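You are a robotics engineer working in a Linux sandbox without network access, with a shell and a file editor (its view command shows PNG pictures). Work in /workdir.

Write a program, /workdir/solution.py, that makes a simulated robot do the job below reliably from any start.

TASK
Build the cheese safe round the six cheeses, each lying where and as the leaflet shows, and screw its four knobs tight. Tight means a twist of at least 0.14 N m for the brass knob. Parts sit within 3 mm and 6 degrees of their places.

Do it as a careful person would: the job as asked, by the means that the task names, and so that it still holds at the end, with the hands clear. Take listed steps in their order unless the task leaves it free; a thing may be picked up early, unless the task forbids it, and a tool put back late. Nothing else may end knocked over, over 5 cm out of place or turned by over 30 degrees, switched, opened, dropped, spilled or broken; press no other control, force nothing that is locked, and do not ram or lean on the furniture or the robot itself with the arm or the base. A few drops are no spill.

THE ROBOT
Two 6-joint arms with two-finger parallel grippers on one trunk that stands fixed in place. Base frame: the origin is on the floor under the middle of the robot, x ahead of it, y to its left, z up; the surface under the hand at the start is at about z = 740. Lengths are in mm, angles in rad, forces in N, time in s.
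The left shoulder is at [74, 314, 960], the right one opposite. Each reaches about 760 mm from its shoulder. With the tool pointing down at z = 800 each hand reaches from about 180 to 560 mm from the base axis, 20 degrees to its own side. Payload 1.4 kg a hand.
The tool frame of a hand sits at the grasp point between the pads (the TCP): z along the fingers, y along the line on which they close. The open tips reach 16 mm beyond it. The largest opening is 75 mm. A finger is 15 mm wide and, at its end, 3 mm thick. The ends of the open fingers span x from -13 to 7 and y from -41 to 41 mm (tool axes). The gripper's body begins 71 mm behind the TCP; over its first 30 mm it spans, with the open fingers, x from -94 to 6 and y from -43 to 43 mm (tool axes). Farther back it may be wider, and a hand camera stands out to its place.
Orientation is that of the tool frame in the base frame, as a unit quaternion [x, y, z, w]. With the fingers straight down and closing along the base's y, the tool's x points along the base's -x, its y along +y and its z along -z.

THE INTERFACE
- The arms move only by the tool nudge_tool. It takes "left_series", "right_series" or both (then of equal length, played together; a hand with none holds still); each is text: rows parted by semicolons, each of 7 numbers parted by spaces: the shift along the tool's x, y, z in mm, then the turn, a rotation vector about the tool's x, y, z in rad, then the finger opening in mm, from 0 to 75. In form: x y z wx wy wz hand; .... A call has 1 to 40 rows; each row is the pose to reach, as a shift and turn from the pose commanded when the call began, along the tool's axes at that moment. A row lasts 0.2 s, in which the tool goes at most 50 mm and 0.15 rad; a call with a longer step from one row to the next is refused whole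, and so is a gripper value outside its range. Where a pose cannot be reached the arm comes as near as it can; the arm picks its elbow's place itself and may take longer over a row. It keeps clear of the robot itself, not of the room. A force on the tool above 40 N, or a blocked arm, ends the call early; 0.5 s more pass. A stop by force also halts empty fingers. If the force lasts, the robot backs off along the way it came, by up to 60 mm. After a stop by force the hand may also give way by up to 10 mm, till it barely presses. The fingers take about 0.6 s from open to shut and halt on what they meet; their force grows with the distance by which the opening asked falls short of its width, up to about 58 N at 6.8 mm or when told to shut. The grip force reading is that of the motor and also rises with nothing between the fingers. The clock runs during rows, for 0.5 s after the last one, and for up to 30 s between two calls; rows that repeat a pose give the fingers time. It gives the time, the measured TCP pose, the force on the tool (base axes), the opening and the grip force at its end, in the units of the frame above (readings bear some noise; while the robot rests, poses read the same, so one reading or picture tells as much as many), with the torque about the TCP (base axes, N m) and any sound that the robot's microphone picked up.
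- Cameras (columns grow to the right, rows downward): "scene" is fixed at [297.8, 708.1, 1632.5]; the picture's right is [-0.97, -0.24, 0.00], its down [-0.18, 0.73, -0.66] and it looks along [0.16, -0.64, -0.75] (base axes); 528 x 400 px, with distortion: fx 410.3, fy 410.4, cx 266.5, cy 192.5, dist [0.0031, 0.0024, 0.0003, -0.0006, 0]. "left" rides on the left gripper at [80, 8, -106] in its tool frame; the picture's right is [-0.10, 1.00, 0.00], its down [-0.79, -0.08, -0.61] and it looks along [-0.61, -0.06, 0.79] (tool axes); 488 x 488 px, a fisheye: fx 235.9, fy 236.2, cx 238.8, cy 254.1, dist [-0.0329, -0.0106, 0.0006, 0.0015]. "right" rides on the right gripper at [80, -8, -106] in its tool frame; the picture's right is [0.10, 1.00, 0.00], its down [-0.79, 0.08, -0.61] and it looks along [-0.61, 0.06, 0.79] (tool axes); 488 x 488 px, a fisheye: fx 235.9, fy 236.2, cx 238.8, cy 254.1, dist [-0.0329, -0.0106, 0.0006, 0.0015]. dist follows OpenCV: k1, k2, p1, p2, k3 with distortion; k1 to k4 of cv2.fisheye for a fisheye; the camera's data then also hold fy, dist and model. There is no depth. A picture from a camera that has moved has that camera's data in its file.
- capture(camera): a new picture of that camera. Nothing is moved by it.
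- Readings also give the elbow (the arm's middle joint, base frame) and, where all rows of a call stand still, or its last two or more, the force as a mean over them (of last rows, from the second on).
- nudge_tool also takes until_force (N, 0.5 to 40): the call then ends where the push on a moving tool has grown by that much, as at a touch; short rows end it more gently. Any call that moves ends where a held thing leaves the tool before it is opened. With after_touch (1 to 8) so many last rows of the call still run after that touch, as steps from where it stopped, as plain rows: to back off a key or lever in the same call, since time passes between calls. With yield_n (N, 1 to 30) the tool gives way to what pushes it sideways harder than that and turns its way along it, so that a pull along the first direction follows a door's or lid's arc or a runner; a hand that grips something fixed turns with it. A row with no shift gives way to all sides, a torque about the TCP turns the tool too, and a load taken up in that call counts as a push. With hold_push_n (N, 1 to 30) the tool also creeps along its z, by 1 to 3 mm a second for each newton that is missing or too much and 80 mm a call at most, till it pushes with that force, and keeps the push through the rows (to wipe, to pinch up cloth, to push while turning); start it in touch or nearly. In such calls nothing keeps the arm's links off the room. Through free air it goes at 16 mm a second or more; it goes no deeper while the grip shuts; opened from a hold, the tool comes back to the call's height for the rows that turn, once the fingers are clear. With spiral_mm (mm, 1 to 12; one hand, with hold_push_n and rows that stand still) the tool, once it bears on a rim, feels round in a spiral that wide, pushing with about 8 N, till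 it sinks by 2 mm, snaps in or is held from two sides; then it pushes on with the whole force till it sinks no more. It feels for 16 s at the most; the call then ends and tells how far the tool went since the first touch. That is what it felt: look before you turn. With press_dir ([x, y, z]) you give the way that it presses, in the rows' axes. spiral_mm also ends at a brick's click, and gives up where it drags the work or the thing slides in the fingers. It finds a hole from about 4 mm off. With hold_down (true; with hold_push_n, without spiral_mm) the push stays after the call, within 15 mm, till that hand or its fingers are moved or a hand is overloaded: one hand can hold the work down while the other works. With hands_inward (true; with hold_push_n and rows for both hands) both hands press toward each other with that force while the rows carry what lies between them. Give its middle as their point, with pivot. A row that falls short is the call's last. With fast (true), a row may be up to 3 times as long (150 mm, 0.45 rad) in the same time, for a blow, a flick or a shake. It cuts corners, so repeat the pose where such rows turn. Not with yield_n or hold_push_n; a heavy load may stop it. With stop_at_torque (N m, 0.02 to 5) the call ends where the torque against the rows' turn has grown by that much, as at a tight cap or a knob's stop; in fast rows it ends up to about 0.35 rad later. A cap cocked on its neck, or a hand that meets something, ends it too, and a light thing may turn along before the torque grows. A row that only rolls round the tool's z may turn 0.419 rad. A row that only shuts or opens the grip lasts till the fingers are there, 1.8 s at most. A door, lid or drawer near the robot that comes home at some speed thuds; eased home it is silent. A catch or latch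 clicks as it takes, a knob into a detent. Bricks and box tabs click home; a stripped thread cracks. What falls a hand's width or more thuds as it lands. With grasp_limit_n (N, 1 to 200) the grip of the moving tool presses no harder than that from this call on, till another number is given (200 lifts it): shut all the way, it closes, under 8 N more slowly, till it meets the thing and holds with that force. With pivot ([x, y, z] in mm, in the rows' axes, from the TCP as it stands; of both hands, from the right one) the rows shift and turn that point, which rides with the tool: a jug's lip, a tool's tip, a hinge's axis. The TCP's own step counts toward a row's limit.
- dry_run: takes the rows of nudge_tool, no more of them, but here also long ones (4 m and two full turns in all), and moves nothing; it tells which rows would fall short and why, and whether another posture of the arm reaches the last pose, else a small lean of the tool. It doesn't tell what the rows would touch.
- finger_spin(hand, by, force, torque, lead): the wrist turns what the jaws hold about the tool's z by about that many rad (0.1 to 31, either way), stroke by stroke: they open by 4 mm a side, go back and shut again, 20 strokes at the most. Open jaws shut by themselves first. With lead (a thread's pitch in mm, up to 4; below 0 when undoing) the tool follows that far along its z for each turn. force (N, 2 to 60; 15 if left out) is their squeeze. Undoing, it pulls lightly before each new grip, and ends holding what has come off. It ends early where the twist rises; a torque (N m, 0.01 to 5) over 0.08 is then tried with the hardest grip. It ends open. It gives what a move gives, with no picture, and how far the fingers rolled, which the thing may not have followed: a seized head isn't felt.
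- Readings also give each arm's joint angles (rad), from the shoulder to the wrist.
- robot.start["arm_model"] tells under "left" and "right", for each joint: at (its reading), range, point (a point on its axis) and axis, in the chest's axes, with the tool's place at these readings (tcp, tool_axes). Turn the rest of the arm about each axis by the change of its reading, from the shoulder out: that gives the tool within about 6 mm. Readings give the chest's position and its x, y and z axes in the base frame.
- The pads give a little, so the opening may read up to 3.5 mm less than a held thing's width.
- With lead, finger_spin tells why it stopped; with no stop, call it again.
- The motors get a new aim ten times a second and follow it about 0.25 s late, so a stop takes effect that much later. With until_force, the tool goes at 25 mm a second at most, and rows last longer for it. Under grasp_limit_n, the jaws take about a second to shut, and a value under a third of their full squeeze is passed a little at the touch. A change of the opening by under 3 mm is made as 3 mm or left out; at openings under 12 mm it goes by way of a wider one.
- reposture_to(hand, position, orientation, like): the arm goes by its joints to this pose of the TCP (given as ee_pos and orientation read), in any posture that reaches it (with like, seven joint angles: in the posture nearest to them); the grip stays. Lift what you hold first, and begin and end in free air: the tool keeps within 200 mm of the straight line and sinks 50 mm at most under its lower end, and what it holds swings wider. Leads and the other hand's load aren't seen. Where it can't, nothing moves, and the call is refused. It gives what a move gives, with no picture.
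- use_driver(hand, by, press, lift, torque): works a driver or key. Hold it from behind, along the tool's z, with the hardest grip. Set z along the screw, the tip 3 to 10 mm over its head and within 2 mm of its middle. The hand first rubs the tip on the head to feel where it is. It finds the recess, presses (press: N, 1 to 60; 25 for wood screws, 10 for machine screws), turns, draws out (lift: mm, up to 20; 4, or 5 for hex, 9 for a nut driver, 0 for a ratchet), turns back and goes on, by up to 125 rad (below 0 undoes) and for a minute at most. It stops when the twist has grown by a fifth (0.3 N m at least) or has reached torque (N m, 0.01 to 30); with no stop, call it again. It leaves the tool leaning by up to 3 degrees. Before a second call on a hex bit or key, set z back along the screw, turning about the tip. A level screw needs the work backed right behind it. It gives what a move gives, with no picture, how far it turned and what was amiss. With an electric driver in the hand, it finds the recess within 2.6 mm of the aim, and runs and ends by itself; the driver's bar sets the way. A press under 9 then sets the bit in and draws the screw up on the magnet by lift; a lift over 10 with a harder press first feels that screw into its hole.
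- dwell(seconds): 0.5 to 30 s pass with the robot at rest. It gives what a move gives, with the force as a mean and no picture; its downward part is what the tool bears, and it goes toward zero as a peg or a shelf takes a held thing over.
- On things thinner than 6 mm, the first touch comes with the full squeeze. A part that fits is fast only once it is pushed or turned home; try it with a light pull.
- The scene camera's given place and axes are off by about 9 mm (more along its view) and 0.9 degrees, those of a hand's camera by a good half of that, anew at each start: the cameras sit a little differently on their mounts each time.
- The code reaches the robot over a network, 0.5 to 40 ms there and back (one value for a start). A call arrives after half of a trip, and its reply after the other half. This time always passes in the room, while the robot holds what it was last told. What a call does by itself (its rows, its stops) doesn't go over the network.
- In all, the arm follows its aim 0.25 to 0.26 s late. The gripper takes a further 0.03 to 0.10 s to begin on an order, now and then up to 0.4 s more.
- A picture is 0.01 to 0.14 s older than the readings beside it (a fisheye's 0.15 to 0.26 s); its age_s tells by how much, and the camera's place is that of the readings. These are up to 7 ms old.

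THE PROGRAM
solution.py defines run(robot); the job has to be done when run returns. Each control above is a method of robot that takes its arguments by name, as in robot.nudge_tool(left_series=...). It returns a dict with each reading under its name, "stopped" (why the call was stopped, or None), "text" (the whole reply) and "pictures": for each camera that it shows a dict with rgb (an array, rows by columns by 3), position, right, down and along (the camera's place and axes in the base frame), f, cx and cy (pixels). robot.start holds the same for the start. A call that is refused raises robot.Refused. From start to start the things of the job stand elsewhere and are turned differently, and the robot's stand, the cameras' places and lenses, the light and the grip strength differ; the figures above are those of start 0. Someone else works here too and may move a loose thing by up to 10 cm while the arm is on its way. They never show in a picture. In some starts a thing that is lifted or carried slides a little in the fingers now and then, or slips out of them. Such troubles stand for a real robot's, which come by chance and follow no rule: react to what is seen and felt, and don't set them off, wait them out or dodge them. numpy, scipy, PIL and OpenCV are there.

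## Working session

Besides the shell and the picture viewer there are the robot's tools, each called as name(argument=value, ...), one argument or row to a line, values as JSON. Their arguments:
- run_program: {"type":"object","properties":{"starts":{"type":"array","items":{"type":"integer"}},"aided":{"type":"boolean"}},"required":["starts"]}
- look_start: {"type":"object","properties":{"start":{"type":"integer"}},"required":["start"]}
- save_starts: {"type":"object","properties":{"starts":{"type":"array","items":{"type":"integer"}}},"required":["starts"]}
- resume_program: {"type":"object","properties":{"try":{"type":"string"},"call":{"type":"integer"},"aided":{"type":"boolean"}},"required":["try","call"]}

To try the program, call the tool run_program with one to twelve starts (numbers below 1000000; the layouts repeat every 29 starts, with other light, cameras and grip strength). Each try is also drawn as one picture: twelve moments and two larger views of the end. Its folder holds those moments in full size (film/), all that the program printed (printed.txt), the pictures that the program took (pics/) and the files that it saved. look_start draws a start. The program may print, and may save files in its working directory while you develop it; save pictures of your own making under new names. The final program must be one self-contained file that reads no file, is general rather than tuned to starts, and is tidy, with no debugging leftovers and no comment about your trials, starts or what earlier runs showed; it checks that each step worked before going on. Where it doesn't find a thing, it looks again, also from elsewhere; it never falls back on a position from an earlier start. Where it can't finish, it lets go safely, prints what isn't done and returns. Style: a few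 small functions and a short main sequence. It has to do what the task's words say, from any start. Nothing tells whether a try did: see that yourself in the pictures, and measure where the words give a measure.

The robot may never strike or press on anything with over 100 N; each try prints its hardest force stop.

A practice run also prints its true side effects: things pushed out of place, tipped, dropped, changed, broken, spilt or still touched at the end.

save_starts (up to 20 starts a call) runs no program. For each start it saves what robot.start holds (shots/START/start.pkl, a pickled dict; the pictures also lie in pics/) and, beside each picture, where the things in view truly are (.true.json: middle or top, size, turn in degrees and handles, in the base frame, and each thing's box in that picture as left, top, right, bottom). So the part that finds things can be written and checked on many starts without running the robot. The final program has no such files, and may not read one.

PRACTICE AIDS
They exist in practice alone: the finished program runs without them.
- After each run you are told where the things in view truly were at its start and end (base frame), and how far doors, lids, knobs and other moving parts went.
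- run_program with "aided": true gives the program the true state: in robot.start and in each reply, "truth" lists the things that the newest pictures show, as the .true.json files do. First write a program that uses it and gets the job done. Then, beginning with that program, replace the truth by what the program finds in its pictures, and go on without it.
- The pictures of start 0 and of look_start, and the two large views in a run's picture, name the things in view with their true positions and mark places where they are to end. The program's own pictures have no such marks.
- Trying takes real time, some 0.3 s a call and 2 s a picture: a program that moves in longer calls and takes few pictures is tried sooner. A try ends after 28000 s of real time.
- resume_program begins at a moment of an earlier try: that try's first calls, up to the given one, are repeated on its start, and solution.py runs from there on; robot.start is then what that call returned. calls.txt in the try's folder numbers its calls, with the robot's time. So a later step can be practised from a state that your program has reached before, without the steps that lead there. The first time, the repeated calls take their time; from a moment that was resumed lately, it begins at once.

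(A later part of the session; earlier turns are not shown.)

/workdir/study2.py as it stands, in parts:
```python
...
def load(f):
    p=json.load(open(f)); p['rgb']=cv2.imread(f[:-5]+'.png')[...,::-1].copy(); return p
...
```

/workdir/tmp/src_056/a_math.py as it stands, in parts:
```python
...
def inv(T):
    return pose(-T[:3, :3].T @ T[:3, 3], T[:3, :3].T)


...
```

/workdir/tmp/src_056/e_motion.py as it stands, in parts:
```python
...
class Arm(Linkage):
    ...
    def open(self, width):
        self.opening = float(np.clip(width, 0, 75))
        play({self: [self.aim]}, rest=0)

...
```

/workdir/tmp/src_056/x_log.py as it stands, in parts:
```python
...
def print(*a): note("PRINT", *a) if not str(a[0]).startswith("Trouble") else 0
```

run_program(
  starts=[1000,1001,1002,1003,1004,1005,1006,1007,1008,1009,1010,1011],
)

```text
start 1000: the program ran to its end; ended at 2074 s after 1032 calls; force stops 0; side effects: none; picture: runs/057_start1000/film.png
truly, at the start (base frame, mm): marble base middle [599.0, -31.0, 752.0], turned -101.0 degrees; grooved post middle [298.0, 289.0, 820.0], turned 85.0 degrees; grooved post middle [294.0, 239.0, 820.0], turned 85.0 degrees; grooved post middle [290.0, 189.0, 820.0], turned 85.0 degrees; grooved post middle [286.0, 139.0, 820.0], turned 85.0 degrees; short gauze panel middle [409.0, 248.0, 800.0], turned -96.0 degrees; short gauze panel middle [447.0, 244.0, 800.0], turned -96.0 degrees; long gauze panel middle [485.0, 239.0, 800.0], turned -96.0 degrees; long gauze panel middle [523.0, 235.0, 800.0], turned -96.0 degrees; slatted shelf middle [248.0, -358.0, 768.0], turned -89.0 degrees; wooden roof middle [435.0, -424.0, 758.0], turned 81.0 degrees; round white cheese middle [277.0, -212.0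, 757.0], turned 110.0 degrees; pyramid cheese middle [359.0, -240.0, 759.0], turned -110.0 degrees; round yellow cheese middle [419.0, 27.0, 753.0], turned 61.0 degrees; heart cheese middle [302.0, -126.0, 752.0], turned -40.0 degrees; log cheese middle [186.0, 32.0, 754.0], turned -125.0 degrees
truly, at the end (base frame, mm): marble base middle [367.0, -56.0, 752.0], turned -94.0 degrees; grooved post middle [301.0, 50.0, 822.0], turned -95.0 degrees; grooved post middle [285.0, -150.0, 822.0], turned -8.0 degrees; grooved post middle [435.0, -161.0, 822.0], turned 83.0 degrees; short gauze panel middle [360.0, -155.0, 818.0], turned 176.0 degrees; short gauze panel middle [376.0, 44.0, 818.0], turned 176.0 degrees; long gauze panel middle [443.0, -61.0, 818.0], turned -94.0 degrees; long gauze panel middle [293.0, -50.0, 818.0], turned -94.0 degrees; slatted shelf middle [367.0, -57.0, 792.0], turned 86.0 degrees; wooden roof middle [368.0, -56.0, 892.0], turned 86.0 degrees; round white cheese middle [363.0, -109.0, 781.0], turned -141.0 degrees; heart cheese middle [363.0, -108.0, 832.0], turned 86.0 degrees; brass knob middle [285.0, -150.0, 895.0], turned 96.0 degrees; brass knob middle [449.0, 38.0, 895.0], turned 43.0 degrees; brass knob middle [301.0, 50.0, 895.0], turned -148.0 degrees; brass knob middle [435.0, -161.0, 895.0], turned -170.0 degrees
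The base stopped short: stopped in row 7 (left hand): the held thing left the tool; the commanded pose is now the measured one
A knob is tight: it bears 0.39 N m.
A knob is tight: it bears 0.38 N m.
A knob is tight: it bears 0.38 N m.
A knob is tight: it bears 0.33 N m.
The safe is built and its knobs are tight.

start 1001: the program ran to its end; ended at 2018 s after 1055 calls; force stops 0; side effects: none; picture: runs/057_start1001/film.png
truly, at the start (base frame, mm): marble base middle [527.0, -139.0, 752.0], turned -90.0 degrees; grooved post middle [397.0, 299.0, 820.0], turned 96.0 degrees; grooved post middle [403.0, 249.0, 820.0], turned 96.0 degrees; grooved post middle [409.0, 200.0, 820.0], turned 96.0 degrees; grooved post middle [414.0, 150.0, 820.0], turned 96.0 degrees; short gauze panel middle [544.0, 116.0, 800.0], turned -69.0 degrees; short gauze panel middle [579.0, 129.0, 800.0], turned -69.0 degrees; long gauze panel middle [615.0, 143.0, 800.0], turned -69.0 degrees; long gauze panel middle [650.0, 156.0, 800.0], turned -69.0 degrees; slatted shelf middle [338.0, -484.0, 768.0], turned -93.0 degrees; wooden roof middle [544.0, -431.0, 758.0], turned -100.0 degrees; round white cheese middle [355.0, -101.0, 757.0], turned -132.0 degrees; pyramid cheese middle [279.0, -209.0, 759.0], turned -78.0 degrees; round yellow cheese middle [366.0, -254.0, 753.0], turned 18.0 degrees; heart cheese middle [314.0, -337.0, 752.0], turned 59.0 degrees; log cheese middle [308.0, 172.0, 754.0], turned -135.0 degrees
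truly, at the end (base frame, mm): marble base middle [387.0, -66.0, 752.0], turned -105.0 degrees; grooved post middle [289.0, -143.0, 822.0], turned -19.0 degrees; grooved post middle [434.0, -181.0, 822.0], turned 72.0 degrees; short gauze panel middle [361.0, -162.0, 818.0], turned -14.0 degrees; slatted shelf middle [386.0, -65.0, 792.0], turned 76.0 degrees; wooden roof middle [388.0, -67.0, 892.0], turned -104.0 degrees; round white cheese middle [374.0, -116.0, 781.0], turned 60.0 degrees; pyramid cheese middle [387.0, -66.0, 783.0], turned -105.0 degrees; heart cheese middle [373.0, -115.0, 832.0], turned 75.0 degrees; brass knob middle [485.0, 12.0, 895.0], turned -23.0 degrees; brass knob middle [340.0, 50.0, 895.0], turned 8.0 degrees; brass knob middle [289.0, -143.0, 895.0], turned 32.0 degrees; brass knob middle [434.0, -181.0, 895.0], turned -137.0 degrees; post holder middle [406.0, 225.0, 751.0], turned -84.0 degrees
Trouble: stopped in row 10 (right hand): the held thing left the tool; the commanded pose is now the measured one
The base stopped short: a pose was out of reach
Trouble: stopped in row 17 (right hand): the held thing left the tool; the commanded pose is now the measured one
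A knob is tight: it bears 0.41 N m.
A knob is tight: it bears 0.33 N m.
A knob is tight: it bears 0.28 N m.
A knob is tight: it bears 0.28 N m.
The safe is built and its knobs are tight.

start 1002: the program ran to its end; ended at 3699 s after 2191 calls; force stops 0; side effects: none; picture: runs/057_start1002/film.png
truly, at the start (base frame, mm): marble base middle [562.0, -52.0, 752.0], turned -171.0 degrees; grooved post middle [364.0, 344.0, 820.0], turned 86.0 degrees; grooved post middle [361.0, 294.0, 820.0], turned 86.0 degrees; grooved post middle [358.0, 244.0, 820.0], turned 86.0 degrees; grooved post middle [355.0, 194.0, 820.0], turned 86.0 degrees; short gauze panel middle [512.0, 254.0, 800.0], turned -60.0 degrees; short gauze panel middle [545.0, 273.0, 800.0], turned -60.0 degrees; long gauze panel middle [578.0, 292.0, 800.0], turned -60.0 degrees; long gauze panel middle [611.0, 311.0, 800.0], turned -60.0 degrees; slatted shelf middle [339.0, -445.0, 768.0], turned -72.0 degrees; wooden roof middle [539.0, -383.0, 758.0], turned -94.0 degrees; round white cheese middle [357.0, -188.0, 757.0], turned -88.0 degrees; pyramid cheese middle [339.0, 54.0, 759.0], turned -49.0 degrees; round yellow cheese middle [373.0, -118.0, 753.0], turned 15.0 degrees; heart cheese middle [370.0, -272.0, 752.0], turned -73.0 degrees; log cheese middle [430.0, 103.0, 754.0], turned -102.0 degrees
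truly, at the end (base frame, mm): marble base middle [368.0, 17.0, 752.0], turned -180.0 degrees; grooved post middle [268.0, -59.0, 822.0], turned -3.0 degrees; grooved post middle [268.0, 92.0, 822.0], turned -94.0 degrees; grooved post middle [468.0, -58.0, 822.0], turned 86.0 degrees; short gauze panel middle [268.0, 17.0, 818.0], turned -89.0 degrees; long gauze panel middle [368.0, -58.0, 818.0], turned 1.0 degrees; slatted shelf middle [367.0, 16.0, 792.0], turned 0.0 degrees; wooden roof middle [367.0, 16.0, 892.0], turned 0.0 degrees; brass knob middle [268.0, -59.0, 895.0], turned 125.0 degrees; brass knob middle [468.0, 92.0, 895.0], turned 135.0 degrees; brass knob middle [268.0, 92.0, 895.0], turned -59.0 degrees; brass knob middle [468.0, -58.0, 895.0], turned -62.0 degrees; post holder middle [360.0, 269.0, 751.0], turned -93.0 degrees; panel holder middle [562.0, 283.0, 750.0], turned -60.0 degrees
Trouble: the yellow is not where it should be
Trouble: stopped in row 8 (left hand): the held thing left the tool; the commanded pose is now the measured one
Trouble: stopped in row 5 (left hand): the held thing left the tool; the commanded pose is now the measured one
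Trouble: stopped in row 10 (right hand): the held thing left the tool; the commanded pose is now the measured one
Trouble: the knob won't go in
Trouble: the knob won't go in
Trouble: the knob won't go in
Trouble: the knob won't go in
Trouble: stopped in row 5 (right hand): the held thing left the tool; the commanded pose is now the measured one
A knob is tight: it bears 0.35 N m.
A knob is tight: it bears 0.33 N m.
A knob is tight: it bears 0.32 N m.
A knob is tight: it bears 0.33 N m.
The safe is built and its knobs are tight.

start 1003: the program ran to its end; ended at 2086 s after 1095 calls; force stops 0; side effects: none; picture: runs/057_start1003/film.png
truly, at the start (base frame, mm): marble base middle [534.0, -32.0, 752.0], turned -92.0 degrees; grooved post middle [375.0, 410.0, 820.0], turned 90.0 degrees; grooved post middle [375.0, 360.0, 820.0], turned 90.0 degrees; grooved post middle [375.0, 310.0, 820.0], turned 90.0 degrees; grooved post middle [375.0, 260.0, 820.0], turned 90.0 degrees; short gauze panel middle [483.0, 263.0, 800.0], turned -92.0 degrees; short gauze panel middle [521.0, 261.0, 800.0], turned -92.0 degrees; long gauze panel middle [559.0, 260.0, 800.0], turned -92.0 degrees; long gauze panel middle [597.0, 258.0, 800.0], turned -92.0 degrees; slatted shelf middle [330.0, -318.0, 768.0], turned -82.0 degrees; wooden roof middle [517.0, -298.0, 758.0], turned -88.0 degrees; round white cheese middle [279.0, 280.0, 757.0], turned 4.0 degrees; pyramid cheese middle [330.0, -153.0, 759.0], turned 29.0 degrees; round yellow cheese middle [268.0, 51.0, 753.0], turned -115.0 degrees; heart cheese middle [324.0, -61.0, 752.0], turned 180.0 degrees; log cheese middle [701.0, 96.0, 754.0], turned -47.0 degrees
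truly, at the end (base frame, mm): marble base middle [340.0, 34.0, 752.0], turned -90.0 degrees; grooved post middle [265.0, 133.0, 822.0], turned -93.0 degrees; grooved post middle [415.0, -66.0, 823.0], turned 88.0 degrees; grooved post middle [266.0, -67.0, 823.0], turned -3.0 degrees; short gauze panel middle [340.0, -66.0, 818.0], turned 1.0 degrees; long gauze panel middle [265.0, 33.0, 818.0], turned -89.0 degrees; wooden roof middle [339.0, 33.0, 892.0], turned -89.0 degrees; brass knob middle [415.0, -66.0, 895.0], turned -77.0 degrees; brass knob middle [264.0, 133.0, 895.0], turned 114.0 degrees; brass knob middle [415.0, 134.0, 895.0], turned 120.0 degrees; brass knob middle [266.0, -67.0, 895.0], turned -66.0 degrees; post holder middle [375.0, 335.0, 751.0], turned -90.0 degrees; panel holder middle [525.0, 260.0, 750.0], turned -74.0 degrees
A knob is tight: it bears 0.39 N m.
A knob is tight: it bears 0.36 N m.
A knob is tight: it bears 0.41 N m.
A knob is tight: it bears 0.33 N m.
The safe is built and its knobs are tight.

start 1004: the program ran to its end; ended at 2273 s after 1202 calls; force stops 0; side effects: none; picture: runs/057_start1004/film.png
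truly, at the start (base frame, mm): marble base middle [567.0, -95.0, 752.0], turned 167.0 degrees; grooved post middle [434.0, 371.0, 820.0], turned 120.0 degrees; grooved post middle [459.0, 328.0, 820.0], turned 120.0 degrees; grooved post middle [485.0, 285.0, 820.0], turned 120.0 degrees; grooved post middle [510.0, 241.0, 820.0], turned 120.0 degrees; short gauze panel middle [621.0, 233.0, 800.0], turned -92.0 degrees; short gauze panel middle [659.0, 232.0, 800.0], turned -92.0 degrees; long gauze panel middle [697.0, 230.0, 800.0], turned -92.0 degrees; long gauze panel middle [735.0, 229.0, 800.0], turned -92.0 degrees; slatted shelf middle [371.0, -440.0, 768.0], turned -83.0 degrees; wooden roof middle [578.0, -333.0, 758.0], turned 177.0 degrees; round white cheese middle [390.0, -102.0, 757.0], turned -95.0 degrees; pyramid cheese middle [556.0, 64.0, 759.0], turned 4.0 degrees; round yellow cheese middle [381.0, -307.0, 753.0], turned 8.0 degrees; heart cheese middle [408.0, 62.0, 752.0], turned -1.0 degrees; log cheese middle [372.0, 143.0, 754.0], turned -87.0 degrees
truly, at the end (base frame, mm): marble base middle [432.0, -19.0, 752.0], turned 108.0 degrees; grooved post middle [330.0, 52.0, 823.0], turned -74.0 degrees; grooved post middle [471.0, 100.0, 822.0], turned -165.0 degrees; grooved post middle [535.0, -90.0, 822.0], turned 106.0 degrees; grooved post middle [392.0, -138.0, 823.0], turned 15.0 degrees; short gauze panel middle [464.0, -114.0, 818.0], turned 19.0 degrees; short gauze panel middle [401.0, 76.0, 818.0], turned 19.0 degrees; long gauze panel middle [361.0, -43.0, 818.0], turned -71.0 degrees; long gauze panel middle [503.0, 5.0, 818.0], turned -71.0 degrees; slatted shelf middle [431.0, -19.0, 792.0], turned 109.0 degrees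; wooden roof middle [433.0, -20.0, 892.0], turned -72.0 degrees; round white cheese middle [449.0, -68.0, 781.0], turned 45.0 degrees; pyramid cheese middle [432.0, -17.0, 783.0], turned -71.0 degrees; round yellow cheese middle [414.0, 31.0, 777.0], turned 28.0 degrees; heart cheese middle [446.0, -69.0, 832.0], turned 109.0 degrees; log cheese middle [430.0, -19.0, 834.0], turned -72.0 degrees
Trouble: the knob is not where it should be
Trouble: a finger missed its hole in the panel rack
A knob is tight: it bears 0.32 N m.
A knob is tight: it bears 0.38 N m.
A knob is tight: it bears 0.27 N m.
A knob is tight: it bears 0.32 N m.
The safe is built and its knobs are tight.

start 1005: the program ran to its end; ended at 2078 s after 1085 calls; force stops 0; side effects: none; picture: runs/057_start1005/film.png
truly, at the start (base frame, mm): marble base middle [530.0, -65.0, 752.0], turned -176.0 degrees; grooved post middle [351.0, 297.0, 820.0], turned 76.0 degrees; grooved post middle [338.0, 248.0, 820.0], turned 76.0 degrees; grooved post middle [326.0, 200.0, 820.0], turned 76.0 degrees; grooved post middle [313.0, 151.0, 820.0], turned 76.0 degrees; short gauze panel middle [462.0, 173.0, 800.0], turned -96.0 degrees; short gauze panel middle [500.0, 170.0, 800.0], turned -96.0 degrees; long gauze panel middle [537.0, 166.0, 800.0], turned -96.0 degrees; long gauze panel middle [575.0, 162.0, 800.0], turned -96.0 degrees; slatted shelf middle [263.0, -383.0, 768.0], turned -94.0 degrees; wooden roof middle [507.0, -434.0, 758.0], turned -87.0 degrees; round white cheese middle [218.0, -48.0, 757.0], turned 6.0 degrees; pyramid cheese middle [224.0, -201.0, 759.0], turned 147.0 degrees; round yellow cheese middle [375.0, -228.0, 753.0], turned -144.0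 degrees; heart cheese middle [299.0, -224.0, 752.0], turned 174.0 degrees; log cheese middle [309.0, 81.0, 754.0], turned 96.0 degrees
truly, at the end (base frame, mm): marble base middle [425.0, -77.0, 752.0], turned 175.0 degrees; grooved post middle [332.0, 7.0, 822.0], turned -99.0 degrees; grooved post middle [319.0, -143.0, 822.0], turned -9.0 degrees; grooved post middle [518.0, -160.0, 822.0], turned 81.0 degrees; short gauze panel middle [524.0, -85.0, 818.0], turned -94.0 degrees; short gauze panel middle [325.0, -68.0, 818.0], turned -94.0 degrees; long gauze panel middle [418.0, -151.0, 818.0], turned -5.0 degrees; slatted shelf middle [424.0, -76.0, 792.0], turned -5.0 degrees; wooden roof middle [424.0, -77.0, 892.0], turned -5.0 degrees; round white cheese middle [372.0, -72.0, 781.0], turned -60.0 degrees; pyramid cheese middle [423.0, -76.0, 783.0], turned 85.0 degrees; round yellow cheese middle [477.0, -81.0, 777.0], turned 171.0 degrees; log cheese middle [425.0, -78.0, 834.0], turned 175.0 degrees; brass knob middle [319.0, -143.0, 895.0], turned 53.0 degrees; brass knob middle [332.0, 7.0, 895.0], turned -21.0 degrees; brass knob middle [531.0, -10.0, 895.0], turned -84.0 degrees
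The base stopped short: a pose was out of reach
Trouble: the yellow is not where it should be
A knob is tight: it bears 0.24 N m.
A knob is tight: it bears 0.22 N m.
A knob is tight: it bears 0.27 N m.
A knob is tight: it bears 0.32 N m.
The safe is built and its knobs are tight.

start 1006: the program ran to its end; ended at 2290 s after 1216 calls; force stops 0; side effects: none; picture: runs/057_start1006/film.png
truly, at the start (base frame, mm): marble base middle [604.0, -155.0, 752.0], turned -90.0 degrees; grooved post middle [496.0, 273.0, 820.0], turned 75.0 degrees; grooved post middle [483.0, 224.0, 820.0], turned 75.0 degrees; grooved post middle [470.0, 176.0, 820.0], turned 75.0 degrees; grooved post middle [457.0, 128.0, 820.0], turned 75.0 degrees; short gauze panel middle [627.0, 139.0, 800.0], turned -65.0 degrees; short gauze panel middle [662.0, 155.0, 800.0], turned -65.0 degrees; long gauze panel middle [696.0, 171.0, 800.0], turned -65.0 degrees; long gauze panel middle [730.0, 187.0, 800.0], turned -65.0 degrees; slatted shelf middle [413.0, -534.0, 768.0], turned -88.0 degrees; wooden roof middle [616.0, -439.0, 758.0], turned 87.0 degrees; round white cheese middle [381.0, 16.0, 757.0], turned 102.0 degrees; pyramid cheese middle [466.0, -396.0, 759.0], turned 26.0 degrees; round yellow cheese middle [747.0, -212.0, 753.0], turned 28.0 degrees; heart cheese middle [335.0, -300.0, 752.0], turned -51.0 degrees; log cheese middle [483.0, 26.0, 754.0], turned -82.0 degrees
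truly, at the end (base frame, mm): marble base middle [446.0, -64.0, 752.0], turned -91.0 degrees; grooved post middle [373.0, 38.0, 822.0], turned -95.0 degrees; grooved post middle [369.0, -162.0, 822.0], turned -5.0 degrees; grooved post middle [519.0, -166.0, 822.0], turned 86.0 degrees; short gauze panel middle [444.0, -164.0, 818.0], turned -1.0 degrees; long gauze panel middle [371.0, -62.0, 818.0], turned -91.0 degrees; long gauze panel middle [522.0, -66.0, 818.0], turned -91.0 degrees; slatted shelf middle [446.0, -63.0, 792.0], turned 89.0 degrees; wooden roof middle [445.0, -64.0, 892.0], turned 89.0 degrees; round white cheese middle [445.0, -117.0, 781.0], turned 100.0 degrees; heart cheese middle [445.0, -116.0, 832.0], turned 89.0 degrees; brass knob middle [373.0, 38.0, 895.0], turned -122.0 degrees; brass knob middle [524.0, 34.0, 895.0], turned 45.0 degrees; brass knob middle [369.0, -162.0, 895.0], turned 12.0 degrees; brass knob middle [519.0, -166.0, 895.0], turned -4.0 degrees; post holder middle [476.0, 200.0, 751.0], turned -105.0 degrees
The base stopped short: a pose was out of reach
Trouble: the yellow has slid too far in the fingers
Trouble: the yellow has slid too far in the fingers
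Trouble: the yellow is not where it should be
Trouble: stopped in row 5 (left hand): the held thing left the tool; the commanded pose is now the measured one
A knob is tight: it bears 0.24 N m.
A knob is tight: it bears 0.25 N m.
A knob is tight: it bears 0.29 N m.
A knob is tight: it bears 0.24 N m.
The safe is built and its knobs are tight.

start 1007: the program ran to its end; ended at 2053 s after 1095 calls; force stops 0; side effects: none; picture: runs/057_start1007/film.png
truly, at the start (base frame, mm): marble base middle [545.0, -170.0, 752.0], turned -172.0 degrees; grooved post middle [431.0, 256.0, 820.0], turned 99.0 degrees; grooved post middle [438.0, 206.0, 820.0], turned 99.0 degrees; grooved post middle [446.0, 157.0, 820.0], turned 99.0 degrees; grooved post middle [453.0, 108.0, 820.0], turned 99.0 degrees; short gauze panel middle [616.0, 138.0, 800.0], turned -121.0 degrees; short gauze panel middle [648.0, 118.0, 800.0], turned -121.0 degrees; long gauze panel middle [681.0, 99.0, 800.0], turned -121.0 degrees; long gauze panel middle [714.0, 79.0, 800.0], turned -121.0 degrees; slatted shelf middle [378.0, -499.0, 768.0], turned -76.0 degrees; wooden roof middle [580.0, -476.0, 758.0], turned -89.0 degrees; round white cheese middle [357.0, -43.0, 757.0], turned -100.0 degrees; pyramid cheese middle [366.0, -224.0, 759.0], turned 173.0 degrees; round yellow cheese middle [316.0, -337.0, 753.0], turned 11.0 degrees; heart cheese middle [399.0, -329.0, 752.0], turned -99.0 degrees; log cheese middle [472.0, 44.0, 754.0], turned 91.0 degrees
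truly, at the end (base frame, mm): marble base middle [407.0, -135.0, 752.0], turned -179.0 degrees; grooved post middle [506.0, -59.0, 822.0], turned 177.0 degrees; grooved post middle [306.0, -62.0, 822.0], turned -93.0 degrees; grooved post middle [308.0, -212.0, 822.0], turned -3.0 degrees; grooved post middle [508.0, -209.0, 822.0], turned 87.0 degrees; short gauze panel middle [307.0, -137.0, 818.0], turned 91.0 degrees; short gauze panel middle [507.0, -134.0, 818.0], turned -89.0 degrees; long gauze panel middle [405.0, -60.0, 818.0], turned -179.0 degrees; long gauze panel middle [408.0, -210.0, 818.0], turned -179.0 degrees; slatted shelf middle [407.0, -135.0, 792.0], turned 1.0 degrees; wooden roof middle [406.0, -136.0, 892.0], turned 1.0 degrees; round white cheese middle [355.0, -135.0, 781.0], turned -5.0 degrees; pyramid cheese middle [405.0, -135.0, 783.0], turned 91.0 degrees; round yellow cheese middle [459.0, -135.0, 777.0], turned 99.0 degrees; brass knob middle [306.0, -62.0, 895.0], turned 148.0 degrees; brass knob middle [508.0, -209.0, 895.0], turned 90.0 degrees
The panel rack stopped short: stopped in row 3 (left hand): the held thing left the tool; the commanded pose is now the measured one
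A knob is tight: it bears 0.25 N m.
A knob is tight: it bears 0.30 N m.
A knob is tight: it bears 0.26 N m.
A knob is tight: it bears 0.24 N m.
The safe is built and its knobs are tight.

start 1008: the program ran to its end; ended at 1949 s after 1013 calls; force stops 0; side effects: none; picture: runs/057_start1008/film.png
truly, at the start (base frame, mm): marble base middle [573.0, -43.0, 752.0], turned 84.0 degrees; grooved post middle [331.0, 250.0, 820.0], turned 119.0 degrees; grooved post middle [355.0, 207.0, 820.0], turned 119.0 degrees; grooved post middle [380.0, 163.0, 820.0], turned 119.0 degrees; grooved post middle [404.0, 120.0, 820.0], turned 119.0 degrees; short gauze panel middle [522.0, 220.0, 800.0], turned -82.0 degrees; short gauze panel middle [560.0, 225.0, 800.0], turned -82.0 degrees; long gauze panel middle [597.0, 231.0, 800.0], turned -82.0 degrees; long gauze panel middle [635.0, 236.0, 800.0], turned -82.0 degrees; slatted shelf middle [269.0, -507.0, 768.0], turned -86.0 degrees; wooden roof middle [453.0, -384.0, 758.0], turned -84.0 degrees; round white cheese middle [220.0, 106.0, 757.0], turned -152.0 degrees; pyramid cheese middle [408.0, -2.0, 759.0], turned 159.0 degrees; round yellow cheese middle [363.0, -175.0, 753.0], turned -31.0 degrees; heart cheese middle [290.0, -310.0, 752.0], turned 15.0 degrees; log cheese middle [224.0, 272.0, 754.0], turned -21.0 degrees
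truly, at the end (base frame, mm): marble base middle [367.0, -78.0, 752.0], turned 60.0 degrees; grooved post middle [353.0, 46.0, 822.0], turned -124.0 degrees; grooved post middle [381.0, -203.0, 822.0], turned 56.0 degrees; grooved post middle [252.0, -127.0, 822.0], turned -34.0 degrees; short gauze panel middle [317.0, -165.0, 818.0], turned -30.0 degrees; long gauze panel middle [303.0, -40.0, 818.0], turned -120.0 degrees; slatted shelf middle [368.0, -79.0, 792.0], turned 60.0 degrees; wooden roof middle [368.0, -79.0, 892.0], turned -120.0 degrees; round white cheese middle [341.0, -125.0, 781.0], turned 107.0 degrees; heart cheese middle [340.0, -122.0, 832.0], turned 60.0 degrees; brass knob middle [353.0, 46.0, 895.0], turned 119.0 degrees; brass knob middle [483.0, -30.0, 895.0], turned 16.0 degrees; brass knob middle [381.0, -203.0, 895.0], turned 161.0 degrees; brass knob middle [252.0, -127.0, 895.0], turned 34.0 degrees; post holder middle [367.0, 185.0, 751.0], turned -61.0 degrees; leaflet middle [700.0, -470.0, 873.0], turned -95.0 degrees
A knob is tight: it bears 0.31 N m.
A knob is tight: it bears 0.40 N m.
A knob is tight: it bears 0.35 N m.
A knob is tight: it bears 0.28 N m.
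The safe is built and its knobs are tight.

start 1009: the program ran to its end; ended at 2213 s after 1178 calls; force stops 0; side effects: none; picture: runs/057_start1009/film.png
truly, at the start (base frame, mm): marble base middle [664.0, -109.0, 752.0], turned -97.0 degrees; grooved post middle [473.0, 201.0, 820.0], turned 92.0 degrees; grooved post middle [475.0, 151.0, 820.0], turned 92.0 degrees; grooved post middle [477.0, 101.0, 820.0], turned 92.0 degrees; grooved post middle [479.0, 51.0, 820.0], turned 92.0 degrees; short gauze panel middle [598.0, 170.0, 800.0], turned -86.0 degrees; short gauze panel middle [636.0, 173.0, 800.0], turned -86.0 degrees; long gauze panel middle [674.0, 175.0, 800.0], turned -86.0 degrees; long gauze panel middle [712.0, 178.0, 800.0], turned -86.0 degrees; slatted shelf middle [411.0, -531.0, 768.0], turned -93.0 degrees; wooden roof middle [627.0, -532.0, 758.0], turned -107.0 degrees; round white cheese middle [458.0, -209.0, 757.0], turned -129.0 degrees; pyramid cheese middle [518.0, -312.0, 759.0], turned 131.0 degrees; round yellow cheese middle [380.0, -32.0, 753.0], turned 33.0 degrees; heart cheese middle [374.0, -354.0, 752.0], turned 115.0 degrees; log cheese middle [482.0, -32.0, 754.0], turned -63.0 degrees
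truly, at the end (base frame, mm): marble base middle [441.0, -148.0, 752.0], turned -90.0 degrees; grooved post middle [366.0, -48.0, 822.0], turned -94.0 degrees; grooved post middle [366.0, -248.0, 823.0], turned -4.0 degrees; grooved post middle [516.0, -248.0, 822.0], turned 87.0 degrees; grooved post middle [517.0, -49.0, 822.0], turned 177.0 degrees; short gauze panel middle [441.0, -48.0, 818.0], turned 0.0 degrees; short gauze panel middle [441.0, -248.0, 818.0], turned 0.0 degrees; long gauze panel middle [366.0, -148.0, 818.0], turned -90.0 degrees; long gauze panel middle [516.0, -148.0, 818.0], turned -90.0 degrees; slatted shelf middle [442.0, -148.0, 792.0], turned 90.0 degrees; wooden roof middle [440.0, -148.0, 892.0], turned -90.0 degrees; round white cheese middle [440.0, -201.0, 781.0], turned -103.0 degrees; round yellow cheese middle [442.0, -98.0, 777.0], turned 32.0 degrees; square cheese middle [440.0, -95.0, 832.0], turned 180.0 degrees; brass knob middle [516.0, -248.0, 895.0], turned -169.0 degrees; brass knob middle [366.0, -248.0, 895.0], turned 153.0 degrees
A knob is tight: it bears 0.30 N m.
A knob is tight: it bears 0.27 N m.
A knob is tight: it bears 0.35 N m.
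A knob is tight: it bears 0.29 N m.
The safe is built and its knobs are tight.

start 1010: the program ran to its end; ended at 1991 s after 1024 calls; force stops 0; side effects: none; picture: runs/057_start1010/film.png
truly, at the start (base frame, mm): marble base middle [629.0, 15.0, 752.0], turned 93.0 degrees; grooved post middle [446.0, 436.0, 820.0], turned 94.0 degrees; grooved post middle [450.0, 386.0, 820.0], turned 94.0 degrees; grooved post middle [453.0, 336.0, 820.0], turned 94.0 degrees; grooved post middle [457.0, 286.0, 820.0], turned 94.0 degrees; short gauze panel middle [567.0, 287.0, 800.0], turned -76.0 degrees; short gauze panel middle [604.0, 297.0, 800.0], turned -76.0 degrees; long gauze panel middle [641.0, 306.0, 800.0], turned -76.0 degrees; long gauze panel middle [677.0, 316.0, 800.0], turned -76.0 degrees; slatted shelf middle [400.0, -353.0, 768.0], turned 91.0 degrees; wooden roof middle [594.0, -318.0, 758.0], turned -94.0 degrees; round white cheese middle [348.0, 121.0, 757.0], turned -36.0 degrees; pyramid cheese middle [400.0, -129.0, 759.0], turned -140.0 degrees; round yellow cheese middle [430.0, 134.0, 753.0], turned -42.0 degrees; heart cheese middle [318.0, -57.0, 752.0], turned -92.0 degrees; log cheese middle [336.0, 288.0, 754.0], turned 176.0 degrees
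truly, at the end (base frame, mm): marble base middle [397.0, 34.0, 752.0], turned 89.0 degrees; grooved post middle [324.0, 136.0, 822.0], turned -94.0 degrees; grooved post middle [470.0, -67.0, 822.0], turned 86.0 degrees; short gauze panel middle [399.0, 134.0, 818.0], turned -1.0 degrees; short gauze panel middle [395.0, -66.0, 818.0], turned 0.0 degrees; long gauze panel middle [322.0, 36.0, 818.0], turned -91.0 degrees; slatted shelf middle [397.0, 34.0, 792.0], turned -91.0 degrees; wooden roof middle [397.0, 33.0, 892.0], turned -91.0 degrees; round yellow cheese middle [398.0, 86.0, 777.0], turned -166.0 degrees; brass knob middle [474.0, 133.0, 895.0], turned -31.0 degrees; brass knob middle [470.0, -67.0, 895.0], turned 115.0 degrees; brass knob middle [324.0, 136.0, 895.0], turned -30.0 degrees; post holder middle [451.0, 361.0, 751.0], turned -86.0 degrees
Trouble: the white is not where it should be
A knob is tight: it bears 0.35 N m.
A knob is tight: it bears 0.42 N m.
A knob is tight: it bears 0.24 N m.
A knob is tight: it bears 0.29 N m.
The safe is built and its knobs are tight.

start 1011: the program ran to its end; ended at 2079 s after 1065 calls; force stops 0; side effects: none; picture: runs/057_start1011/film.png
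truly, at the start (base frame, mm): marble base middle [652.0, -15.0, 752.0], turned 87.0 degrees; grooved post middle [380.0, 302.0, 820.0], turned 97.0 degrees; grooved post middle [386.0, 253.0, 820.0], turned 97.0 degrees; grooved post middle [392.0, 203.0, 820.0], turned 97.0 degrees; grooved post middle [398.0, 153.0, 820.0], turned 97.0 degrees; short gauze panel middle [516.0, 263.0, 800.0], turned -95.0 degrees; short gauze panel middle [553.0, 260.0, 800.0], turned -95.0 degrees; long gauze panel middle [591.0, 257.0, 800.0], turned -95.0 degrees; long gauze panel middle [629.0, 254.0, 800.0], turned -95.0 degrees; slatted shelf middle [406.0, -490.0, 768.0], turned 95.0 degrees; wooden roof middle [536.0, -258.0, 758.0], turned -3.0 degrees; round white cheese middle [280.0, 151.0, 757.0], turned -131.0 degrees; pyramid cheese middle [342.0, -151.0, 759.0], turned -69.0 degrees; round yellow cheese middle [379.0, 28.0, 753.0], turned -13.0 degrees; heart cheese middle [376.0, -65.0, 752.0], turned -8.0 degrees; log cheese middle [464.0, -61.0, 754.0], turned 157.0 degrees
truly, at the end (base frame, mm): marble base middle [368.0, -23.0, 752.0], turned 91.0 degrees; grooved post middle [291.0, 76.0, 822.0], turned -92.0 degrees; grooved post middle [295.0, -124.0, 822.0], turned -3.0 degrees; grooved post middle [445.0, -121.0, 822.0], turned 88.0 degrees; short gauze panel middle [369.0, -122.0, 818.0], turned -178.0 degrees; long gauze panel middle [443.0, -21.0, 818.0], turned 91.0 degrees; slatted shelf middle [368.0, -22.0, 792.0], turned -89.0 degrees; wooden roof middle [368.0, -22.0, 892.0], turned 91.0 degrees; round white cheese middle [368.0, -75.0, 781.0], turned -131.0 degrees; brass knob middle [445.0, -121.0, 895.0], turned 24.0 degrees; brass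 knob middle [291.0, 76.0, 895.0], turned 127.0 degrees; brass knob middle [441.0, 79.0, 895.0], turned 81.0 degrees; brass knob middle [295.0, -124.0, 895.0], turned 69.0 degrees; post holder middle [389.0, 228.0, 751.0], turned -83.0 degrees; panel holder middle [541.0, 275.0, 750.0], turned -113.0 degrees
Trouble: the square is not where it should be
A knob is tight: it bears 0.36 N m.
A knob is tight: it bears 0.28 N m.
A knob is tight: it bears 0.36 N m.
A knob is tight: it bears 0.34 N m.
The safe is built and its knobs are tight.
```

```bash
cd /workdir; ls runs/057_start1002 runs/057_start1002/film | tr '\n' ' '; ls runs/057_start1002/pics | wc -l; ls runs/057_start1002/pics | tail -4; grep -l "truly" -r runs/057_start1002 --include=*.txt --include=*.json | head -3; grep -n -A16 "^PLACES" solution.py | cut -c1-160
```

```text
runs/057_start1002: calls.txt film film.png pics printed.txt solution.py  runs/057_start1002/film: 00_0s.png 01_92s.png 02_189s.png 03_326s.png 04_535s.png 05_822s.png 06_1260s.png 07_1561s.png 08_1922s.png 09_2361s.png 10_3072s.png 11_3699s.png 940
995_right.json
995_right.png
998_right.json
998_right.png
1461:PLACES = {  # in the base's frame, in the leaflet's order
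1462-    "pyramid": [flat(0, 0, BASE_TOP)], "white": [flat(-52, 0, BASE_TOP)], "yellow": [flat(52, 0, BASE_TOP)],
1463-    "shelf": [flat(0, 0, BASE_TOP)], "heart": [flat(-52, 0, BASE_TOP + SHELF_TOP)],
1464-    "log": [flat(0, 0, BASE_TOP + SHELF_TOP)], "square": [flat(52, 0, BASE_TOP + SHELF_TOP)],
1465-    "post": [flat(*corner, BASE_TOP, k * np.pi / 2) for k, corner in enumerate(CORNERS)],
1466-    "short": [flat(x, 0, BASE_TOP, np.pi / 2) for x in (-100, 100)], "long": [flat(0, y, BASE_TOP) for y in (-75, 75)],
1467-    "roof": [flat(0, 0, BASE_TOP + POST_HEIGHT)],
1468-    "knob": [flat(*corner, BASE_TOP + POST_HEIGHT + ROOF_THICK + THREAD) for corner in CORNERS]}
1469-
1470-
1471-class Job:
1472-    """The arms, the things, the room round them, and how far the work has come."""
1473-
1474-    def __init__(self, robot):
1475-        self.belief = Belief()
1476-        self.arms = self.left, self.right = [Arm(robot, self.belief, hand) for hand in SIDE]
1477-        kinds = ("base", "roof", "shelf", "post rack", "panel rack", *CHEESES) + ("knob", "post") * 4 + PANELS * 2
```

View /workdir/runs/057_start1002/film.png

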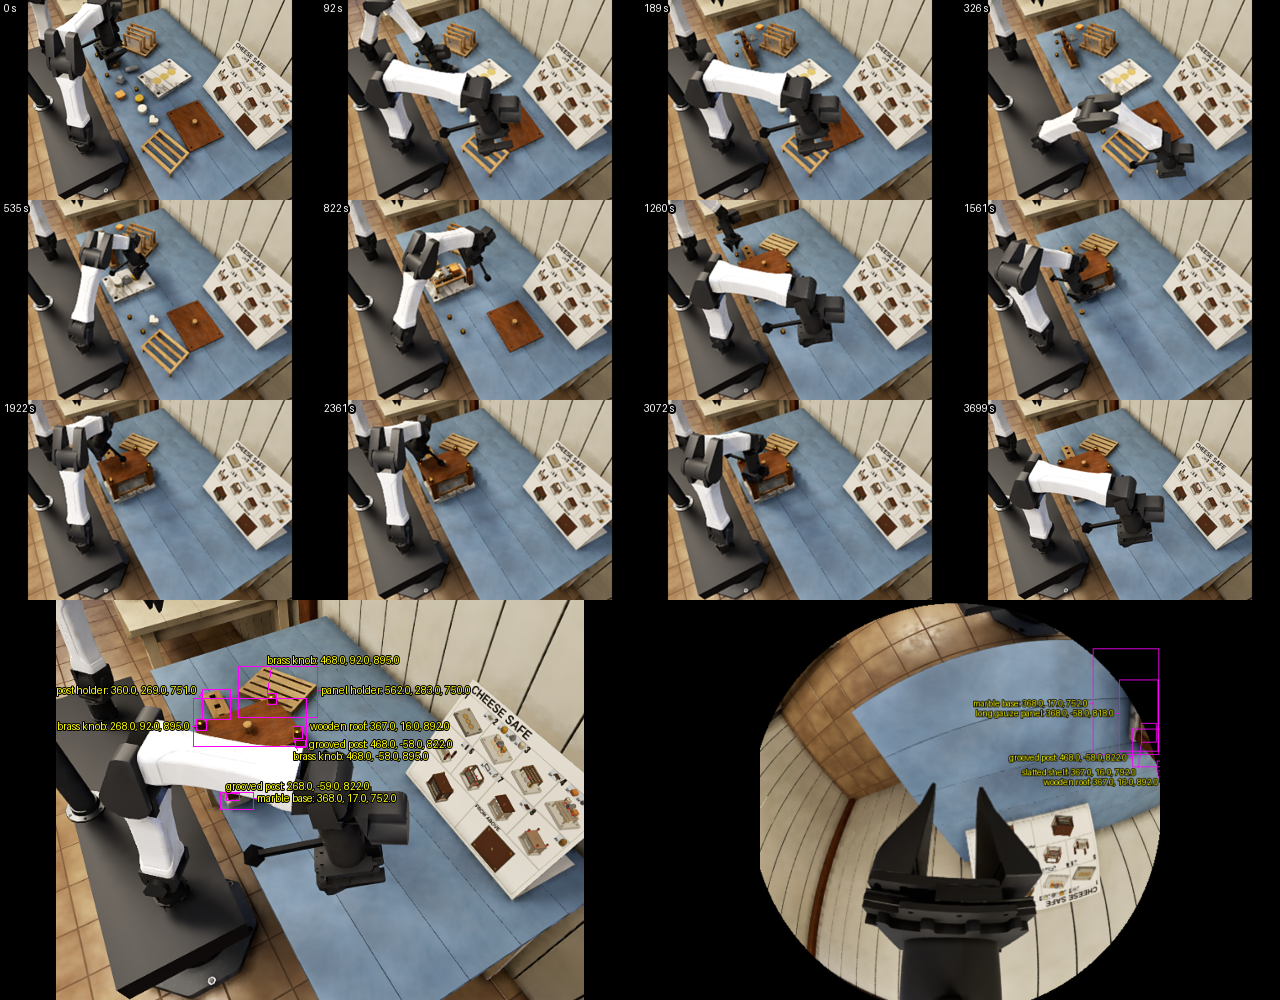

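```bash
cd /workdir && export OMP_NUM_THREADS=1; cat > tmp/end057.txt <<'EOF'
1000 base 367 -56 -94; post 301 50 -95; post 285 -150 -8; post 435 -161 83; short 360 -155 176; short 376 44 176; long 443 -61 -94; long 293 -50 -94; shelf 367 -57 86; roof 368 -56 86; white 363 -109 -141; heart 363 -108 86; knob 285 -150 0; knob 449 38 0; knob 301 50 0; knob 435 -161 0
1001 base 387 -66 -105; post 289 -143 -19; post 434 -181 72; short 361 -162 -14; shelf 386 -65 76; roof 388 -67 -104; white 374 -116 60; pyramid 387 -66 -105; heart 373 -115 75; knob 485 12 0; knob 340 50 0; knob 289 -143 0; knob 434 -181 0
1002 base 368 17 -180; post 268 -59 -3; post 268 92 -94; post 468 -58 86; short 268 17 -89; long 368 -58 1; shelf 367 16 0; roof 367 16 0; knob 268 -59 0; knob 468 92 0; knob 268 92 0; knob 468 -58 0
1003 base 340 34 -90; post 265 133 -93; post 415 -66 88; post 266 -67 -3; short 340 -66 1; long 265 33 -89; roof 339 33 -89; knob 415 -66 0; knob 264 133 0; knob 415 134 0; knob 266 -67 0
1004 base 432 -19 108; post 330 52 -74; post 471 100 -165; post 535 -90 106; post 392 -138 15; short 464 -114 19; short 401 76 19; long 361 -43 -71; long 503 5 -71; shelf 431 -19 109; roof 433 -20 -72; white 449 -68 45; pyramid 432 -17 -71; yellow 414 31 28; heart 446 -69 109; log 430 -19 -72
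1005 base 425 -77 175; post 332 7 -99; post 319 -143 -9; post 518 -160 81; short 524 -85 -94; short 325 -68 -94; long 418 -151 -5; shelf 424 -76 -5; roof 424 -77 -5; white 372 -72 -60; pyramid 423 -76 85; yellow 477 -81 171; log 425 -78 175; knob 319 -143 0; knob 332 7 0; knob 531 -10 0
1006 base 446 -64 -91; post 373 38 -95; post 369 -162 -5; post 519 -166 86; short 444 -164 -1; long 371 -62 -91; long 522 -66 -91; shelf 446 -63 89; roof 445 -64 89; white 445 -117 100; heart 445 -116 89; knob 373 38 0; knob 524 34 0; knob 369 -162 0; knob 519 -166 0
1007 base 407 -135 -179; post 506 -59 177; post 306 -62 -93; post 308 -212 -3; post 508 -209 87; short 307 -137 91; short 507 -134 -89; long 405 -60 -179; long 408 -210 -179; shelf 407 -135 1; roof 406 -136 1; white 355 -135 -5; pyramid 405 -135 91; yellow 459 -135 99; knob 306 -62 0; knob 508 -209 0
1008 base 367 -78 60; post 353 46 -124; post 381 -203 56; post 252 -127 -34; short 317 -165 -30; long 303 -40 -120; shelf 368 -79 60; roof 368 -79 -120; white 341 -125 107; heart 340 -122 60; knob 353 46 0; knob 483 -30 0; knob 381 -203 0; knob 252 -127 0
1009 base 441 -148 -90; post 366 -48 -94; post 366 -248 -4; post 516 -248 87; post 517 -49 177; short 441 -48 0; short 441 -248 0; long 366 -148 -90; long 516 -148 -90; shelf 442 -148 90; roof 440 -148 -90; white 440 -201 -103; yellow 442 -98 32; square 440 -95 180; knob 516 -248 0; knob 366 -248 0
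1010 base 397 34 89; post 324 136 -94; post 470 -67 86; short 399 134 -1; short 395 -66 0; long 322 36 -91; shelf 397 34 -91; roof 397 33 -91; yellow 398 86 -166; knob 474 133 0; knob 470 -67 0; knob 324 136 0
1011 base 368 -23 91; post 291 76 -92; post 295 -124 -3; post 445 -121 88; short 369 -122 -178; long 443 -21 91; shelf 368 -22 -89; roof 368 -22 91; white 368 -75 -131; knob 445 -121 0; knob 291 76 0; knob 441 79 0; knob 295 -124 0
EOF
cat > tmp/endcheck.py <<'EOF'
import sys,numpy as np
P={'post':(100,75),'knob':(100,75),'short':(100,0),'long':(0,75),'white':(52,0),'yellow':(52,0),'heart':(52,0),'square':(52,0)}
for line in open(sys.argv[1]):
    s,rest=line.split(' ',1); T=[t.split() for t in rest.split(';')]; T=[(t[0],complex(float(t[1]),float(t[2])),float(t[3])) for t in T]
    _,b,yaw=T[0]; out=[]; side=[]
    for k,p,a in T[1:]:
        q=(p-b)*np.exp(-1j*np.radians(yaw)); x,y=P.get(k,(0,0))
        e=np.hypot(abs(q.real)-x,abs(q.imag)-y); t=0 if k in('white','yellow','knob') else abs((a-yaw+45)%90-45)
        out.append((e,k,t))
        if k in('white','yellow','heart','square'): side.append('%s%+d'%(k[0],np.sign(q.real))+('/%d'%((a-yaw)%360) if k=='heart' else ''))
    w=max(out); u=max(out,key=lambda o:o[2])
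    print(s,len(out),'parts; worst %.1f mm (%s), %d deg (%s)'%(w[0],w[1],u[2],u[1]),side)
EOF
python tmp/endcheck.py tmp/end057.txt; head -3 runs/057_start1002/calls.txt | cut -c1-200; grep -n "left the tool" runs/057_start1002/calls.txt | cut -c1-120
```

```text
1000 15 parts; worst 2.1 mm (post), 4 deg (post) ['w+1', 'h+1/180']
1001 12 parts; worst 1.4 mm (shelf), 4 deg (post) ['w+1', 'h+1/180']
1002 11 parts; worst 1.4 mm (shelf), 4 deg (post) []
1003 10 parts; worst 1.4 mm (post), 3 deg (post) []
1004 15 parts; worst 2.1 mm (heart), 3 deg (post) ['w-1', 'y+1', 'h-1/1']
1005 15 parts; worst 2.2 mm (pyramid), 4 deg (post) ['w+1', 'y-1']
1006 14 parts; worst 1.4 mm (knob), 4 deg (post) ['w+1', 'h+1/180']
1007 15 parts; worst 2.0 mm (pyramid), 4 deg (post) ['w+1', 'y-1']
1008 13 parts; worst 2.0 mm (white), 4 deg (post) ['w-1', 'h-1/0']
1009 15 parts; worst 2.2 mm (yellow), 4 deg (post) ['w+1', 'y-1', 's-1']
1010 11 parts; worst 1.0 mm (roof), 3 deg (post) ['y+1']
1011 12 parts; worst 1.2 mm (short), 4 deg (post) ['w-1']
1 3.6 s nudge_tool
2 5.7 s nudge_tool
3 5.7 s capture
```

```bash
cd /workdir && sed -n '/^def view/,/^def seats/p' solution.py; cat runs/057_start1002/pics/998_right.json | tr -d '\n ' | cut -c1-500; echo; sed -n '/^def stroke(/,/^def advance/p' solution.py
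```

```text
def view(job, spot, count, far, variety=2):
    """Moves a hand to look at a spot from several sides, and gives a picture from each."""
    tools = np.array([pose(spot, tool_frame(yaw * DEG, tilt * DEG)) @ pose((-24, 0, -far - more))
                      for yaw in range(0, 360, 20) for tilt in range(-15, 46, 15) for more in (0, 60)])
    terrain, eyes = job.terrain(), tools[:, :3] @ (80, 0, -106, 1)
    slant = np.abs(np.linalg.norm(unit(eyes - spot)[:, :2], axis=1) - 0.5) + (eyes[:, 0] < TRUNK[1, 0] + 10)
    blind = np.exp(-terrain.clearance(np.linspace(eyes, spot + 15 * EZ, 40, axis=1)[:, :34]) / 8)
    poor = 2 * slant + (3 + variety) * blind + np.resize((0, 2.5), len(tools))
    cost = np.array([awkwardness(arm, tools, 75, 0, terrain) + poor + 3 * bool(arm.held) for arm in job.arms])
    for n in range(count):
        k, best = np.unravel_index(cost.argmin(), cost.shape)
        if np.isfinite(cost[k, best]):
            job.make_way(job.arms[k])
            job.go(job.arms[k], tools[best])
            cost += variety * np.exp(-np.sum((eyes - eyes[best]) ** 2, 1) / 150 ** 2)
            cost[1 - k] += 4 * (n == 0)
            yield job.arms[k].look()


def seats(job, thing):
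{"position":[339.3,-36.2,968.8],"right":[-0.8575,-0.5118,0.0518],"down":[-0.0737,0.222,0.9723],"along":[-0.5091,0.8299,-0.2281],"f":235.9,"cx":238.8,"cy":254.1,"fy":236.2,"dist":[-0.0329,-0.0106,0.0006,0.0015],"model":"fisheye","age_s":0.189}

def stroke(arm, knob, path):
    """Turns a knob along a path and goes back with open fingers; tells whether the knob has come to bear."""
    arm.grip(FORCE["knob"])
    if abs(arm.width - 21) > 3:
        give_up_on(knob)
    snug = arm.follow(path, 2, stop_at_torque=0.15)
    k = np.linalg.norm(path - arm.q, axis=1).argmin()
    arm.open(33)
    arm.follow(np.vstack([ik(arm.side, arm.aim), path[k::-1]]), 2)
    return snug


def screw(job, knob):
    """Screws a knob down stroke by stroke till it is tight; the pads slip before the thread could strip."""
    seat = place_of(knob)
    arm, tools = plan_stroke(job, flat(*knob.pose()[:2, 3], (job.base.pose() @ seat)[2, 3]))
    job.make_way(arm)
    arm.opening, before = 33.0, knob.pose()
    for T in (tools[-1], tools[0]):
        job.go(arm, retreat(arm, T, 30))
        observe(arm, knob, *[t for t in job.base.with_riders() if t is not knob])
    path = np.array([arm.joints_for(T) for T in shifted(tools, (knob.pose() - before)[:3, 3] * (1, 1, 0))])
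    arm.glide(fk(arm.side, path[0]))
    for _ in range(36 * MOST_TURNS // (len(path) - 1) + 2):
        if stroke(arm, knob, path) and (torque := wrench(arm, path)) > TIGHT:
            print("A knob is tight: it bears %.2f N m." % torque)
            job.tight.add(knob)
            knob.put(job.base, flat(*knob.local()[:2, 3], seat[2, 3] - THREAD), PLAY["knob"])
            return arm.line(retreat(arm, arm.pose(), 35))
    knob.lose()
    raise Trouble("a knob doesn't come tight")


# ---------------------------------------------------------------- the job

def advance(job):
```

```bash
cd /workdir && export OMP_NUM_THREADS=1; cat > tmp/looks.py <<'EOF'
"""montage of the inspection pictures: last one of the lower layer, and last one before the roof"""
import sys,glob,json,numpy as np,cv2,os
run=sys.argv[1]; tiles=[]
for line in open('tmp/end%s.txt'%run):
    w=line.split(); s=w[0]; b=np.array([float(w[2]),float(w[3]),0])
    F=sorted(glob.glob('runs/%s_start%s/pics/*.json'%(run,s)),key=lambda f:int(os.path.basename(f).split('_')[0]))
    hits=[]
    for f in F:
        if 'scene' in f: continue
        c=json.load(open(f)); sg=1 if 'right' in f else -1
        M=np.array([[.1*sg,1,0],[-.79,.08*sg,-.61],[-.61,.06*sg,.79]]).T
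        R=np.array([c['right'],c['down'],c['along']]).T@np.linalg.inv(M); p=np.array(c['position'])-R@(80,-8*sg,-106)
        for z in (764,820):
            d=R.T@(b+(0,0,z)-p)
            e=min(np.linalg.norm(d-(24,0,far)) for far in (150,210))
            if e<32: hits.append((int(os.path.basename(f).split('_')[0]),z,f,c))
    print(s,[(h[0],h[1]) for h in hits])
    if len(sys.argv)>2:
        first_up=min(h[0] for h in hits if h[1]==820 and h[0]>min(g[0] for g in hits if g[1]==764)+40)
EOF
python tmp/looks.py 057 | cut -c1-330
```

```text
1000 [(9, 764), (322, 764), (324, 764), (357, 764), (359, 764), (419, 764), (434, 820), (436, 764), (436, 820), (692, 764), (694, 764), (716, 764)]
1001 [(325, 764), (327, 764), (352, 764), (354, 764), (429, 820), (431, 820), (698, 764), (700, 764)]
1002 [(314, 764), (316, 764), (350, 764), (352, 764), (379, 764), (381, 764), (381, 820), (417, 764), (458, 820), (460, 820), (655, 820), (657, 820), (728, 764), (730, 764), (745, 764), (753, 764), (761, 764)]
1003 [(253, 764), (255, 764), (288, 764), (290, 764), (331, 764), (333, 764), (361, 764), (364, 764), (364, 820), (439, 764), (452, 764), (452, 820), (454, 820), (766, 764), (768, 764), (783, 764), (791, 764), (799, 764)]
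1004 [(346, 764), (348, 764), (383, 764), (385, 764), (421, 764), (457, 764), (471, 820), (473, 820), (610, 820), (612, 820), (825, 764), (827, 764), (837, 764)]
1005 [(314, 764), (316, 764), (353, 764), (355, 764), (387, 764), (425, 820), (427, 764), (427, 820), (719, 764), (721, 764)]
1006 [(325, 764), (327, 764), (361, 764), (363, 764), (446, 764), (468, 820), (470, 764), (470, 820), (688, 820), (690, 764), (690, 820), (786, 764), (788, 764), (800, 764)]
1007 [(241, 764), (243, 764), (270, 764), (272, 764), (357, 820), (359, 820), (720, 764), (722, 764), (734, 764)]
1008 [(9, 764), (9, 820), (229, 764), (231, 764), (254, 764), (256, 764), (319, 764), (332, 764), (336, 764), (336, 820), (338, 820), (679, 764), (681, 764), (694, 764), (703, 764), (710, 764)]
1009 [(308, 764), (310, 764), (347, 764), (349, 764), (416, 764), (442, 764), (445, 820), (447, 820), (840, 764), (842, 764), (854, 764), (854, 820)]
1010 [(274, 764), (276, 764), (304, 764), (306, 764), (340, 764), (390, 764), (390, 820), (392, 764), (392, 820), (679, 764), (681, 764), (691, 764)]
1011 [(25, 764), (328, 764), (330, 764), (363, 764), (365, 764), (365, 820), (462, 820), (464, 820), (757, 764), (760, 764), (770, 764)]
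```

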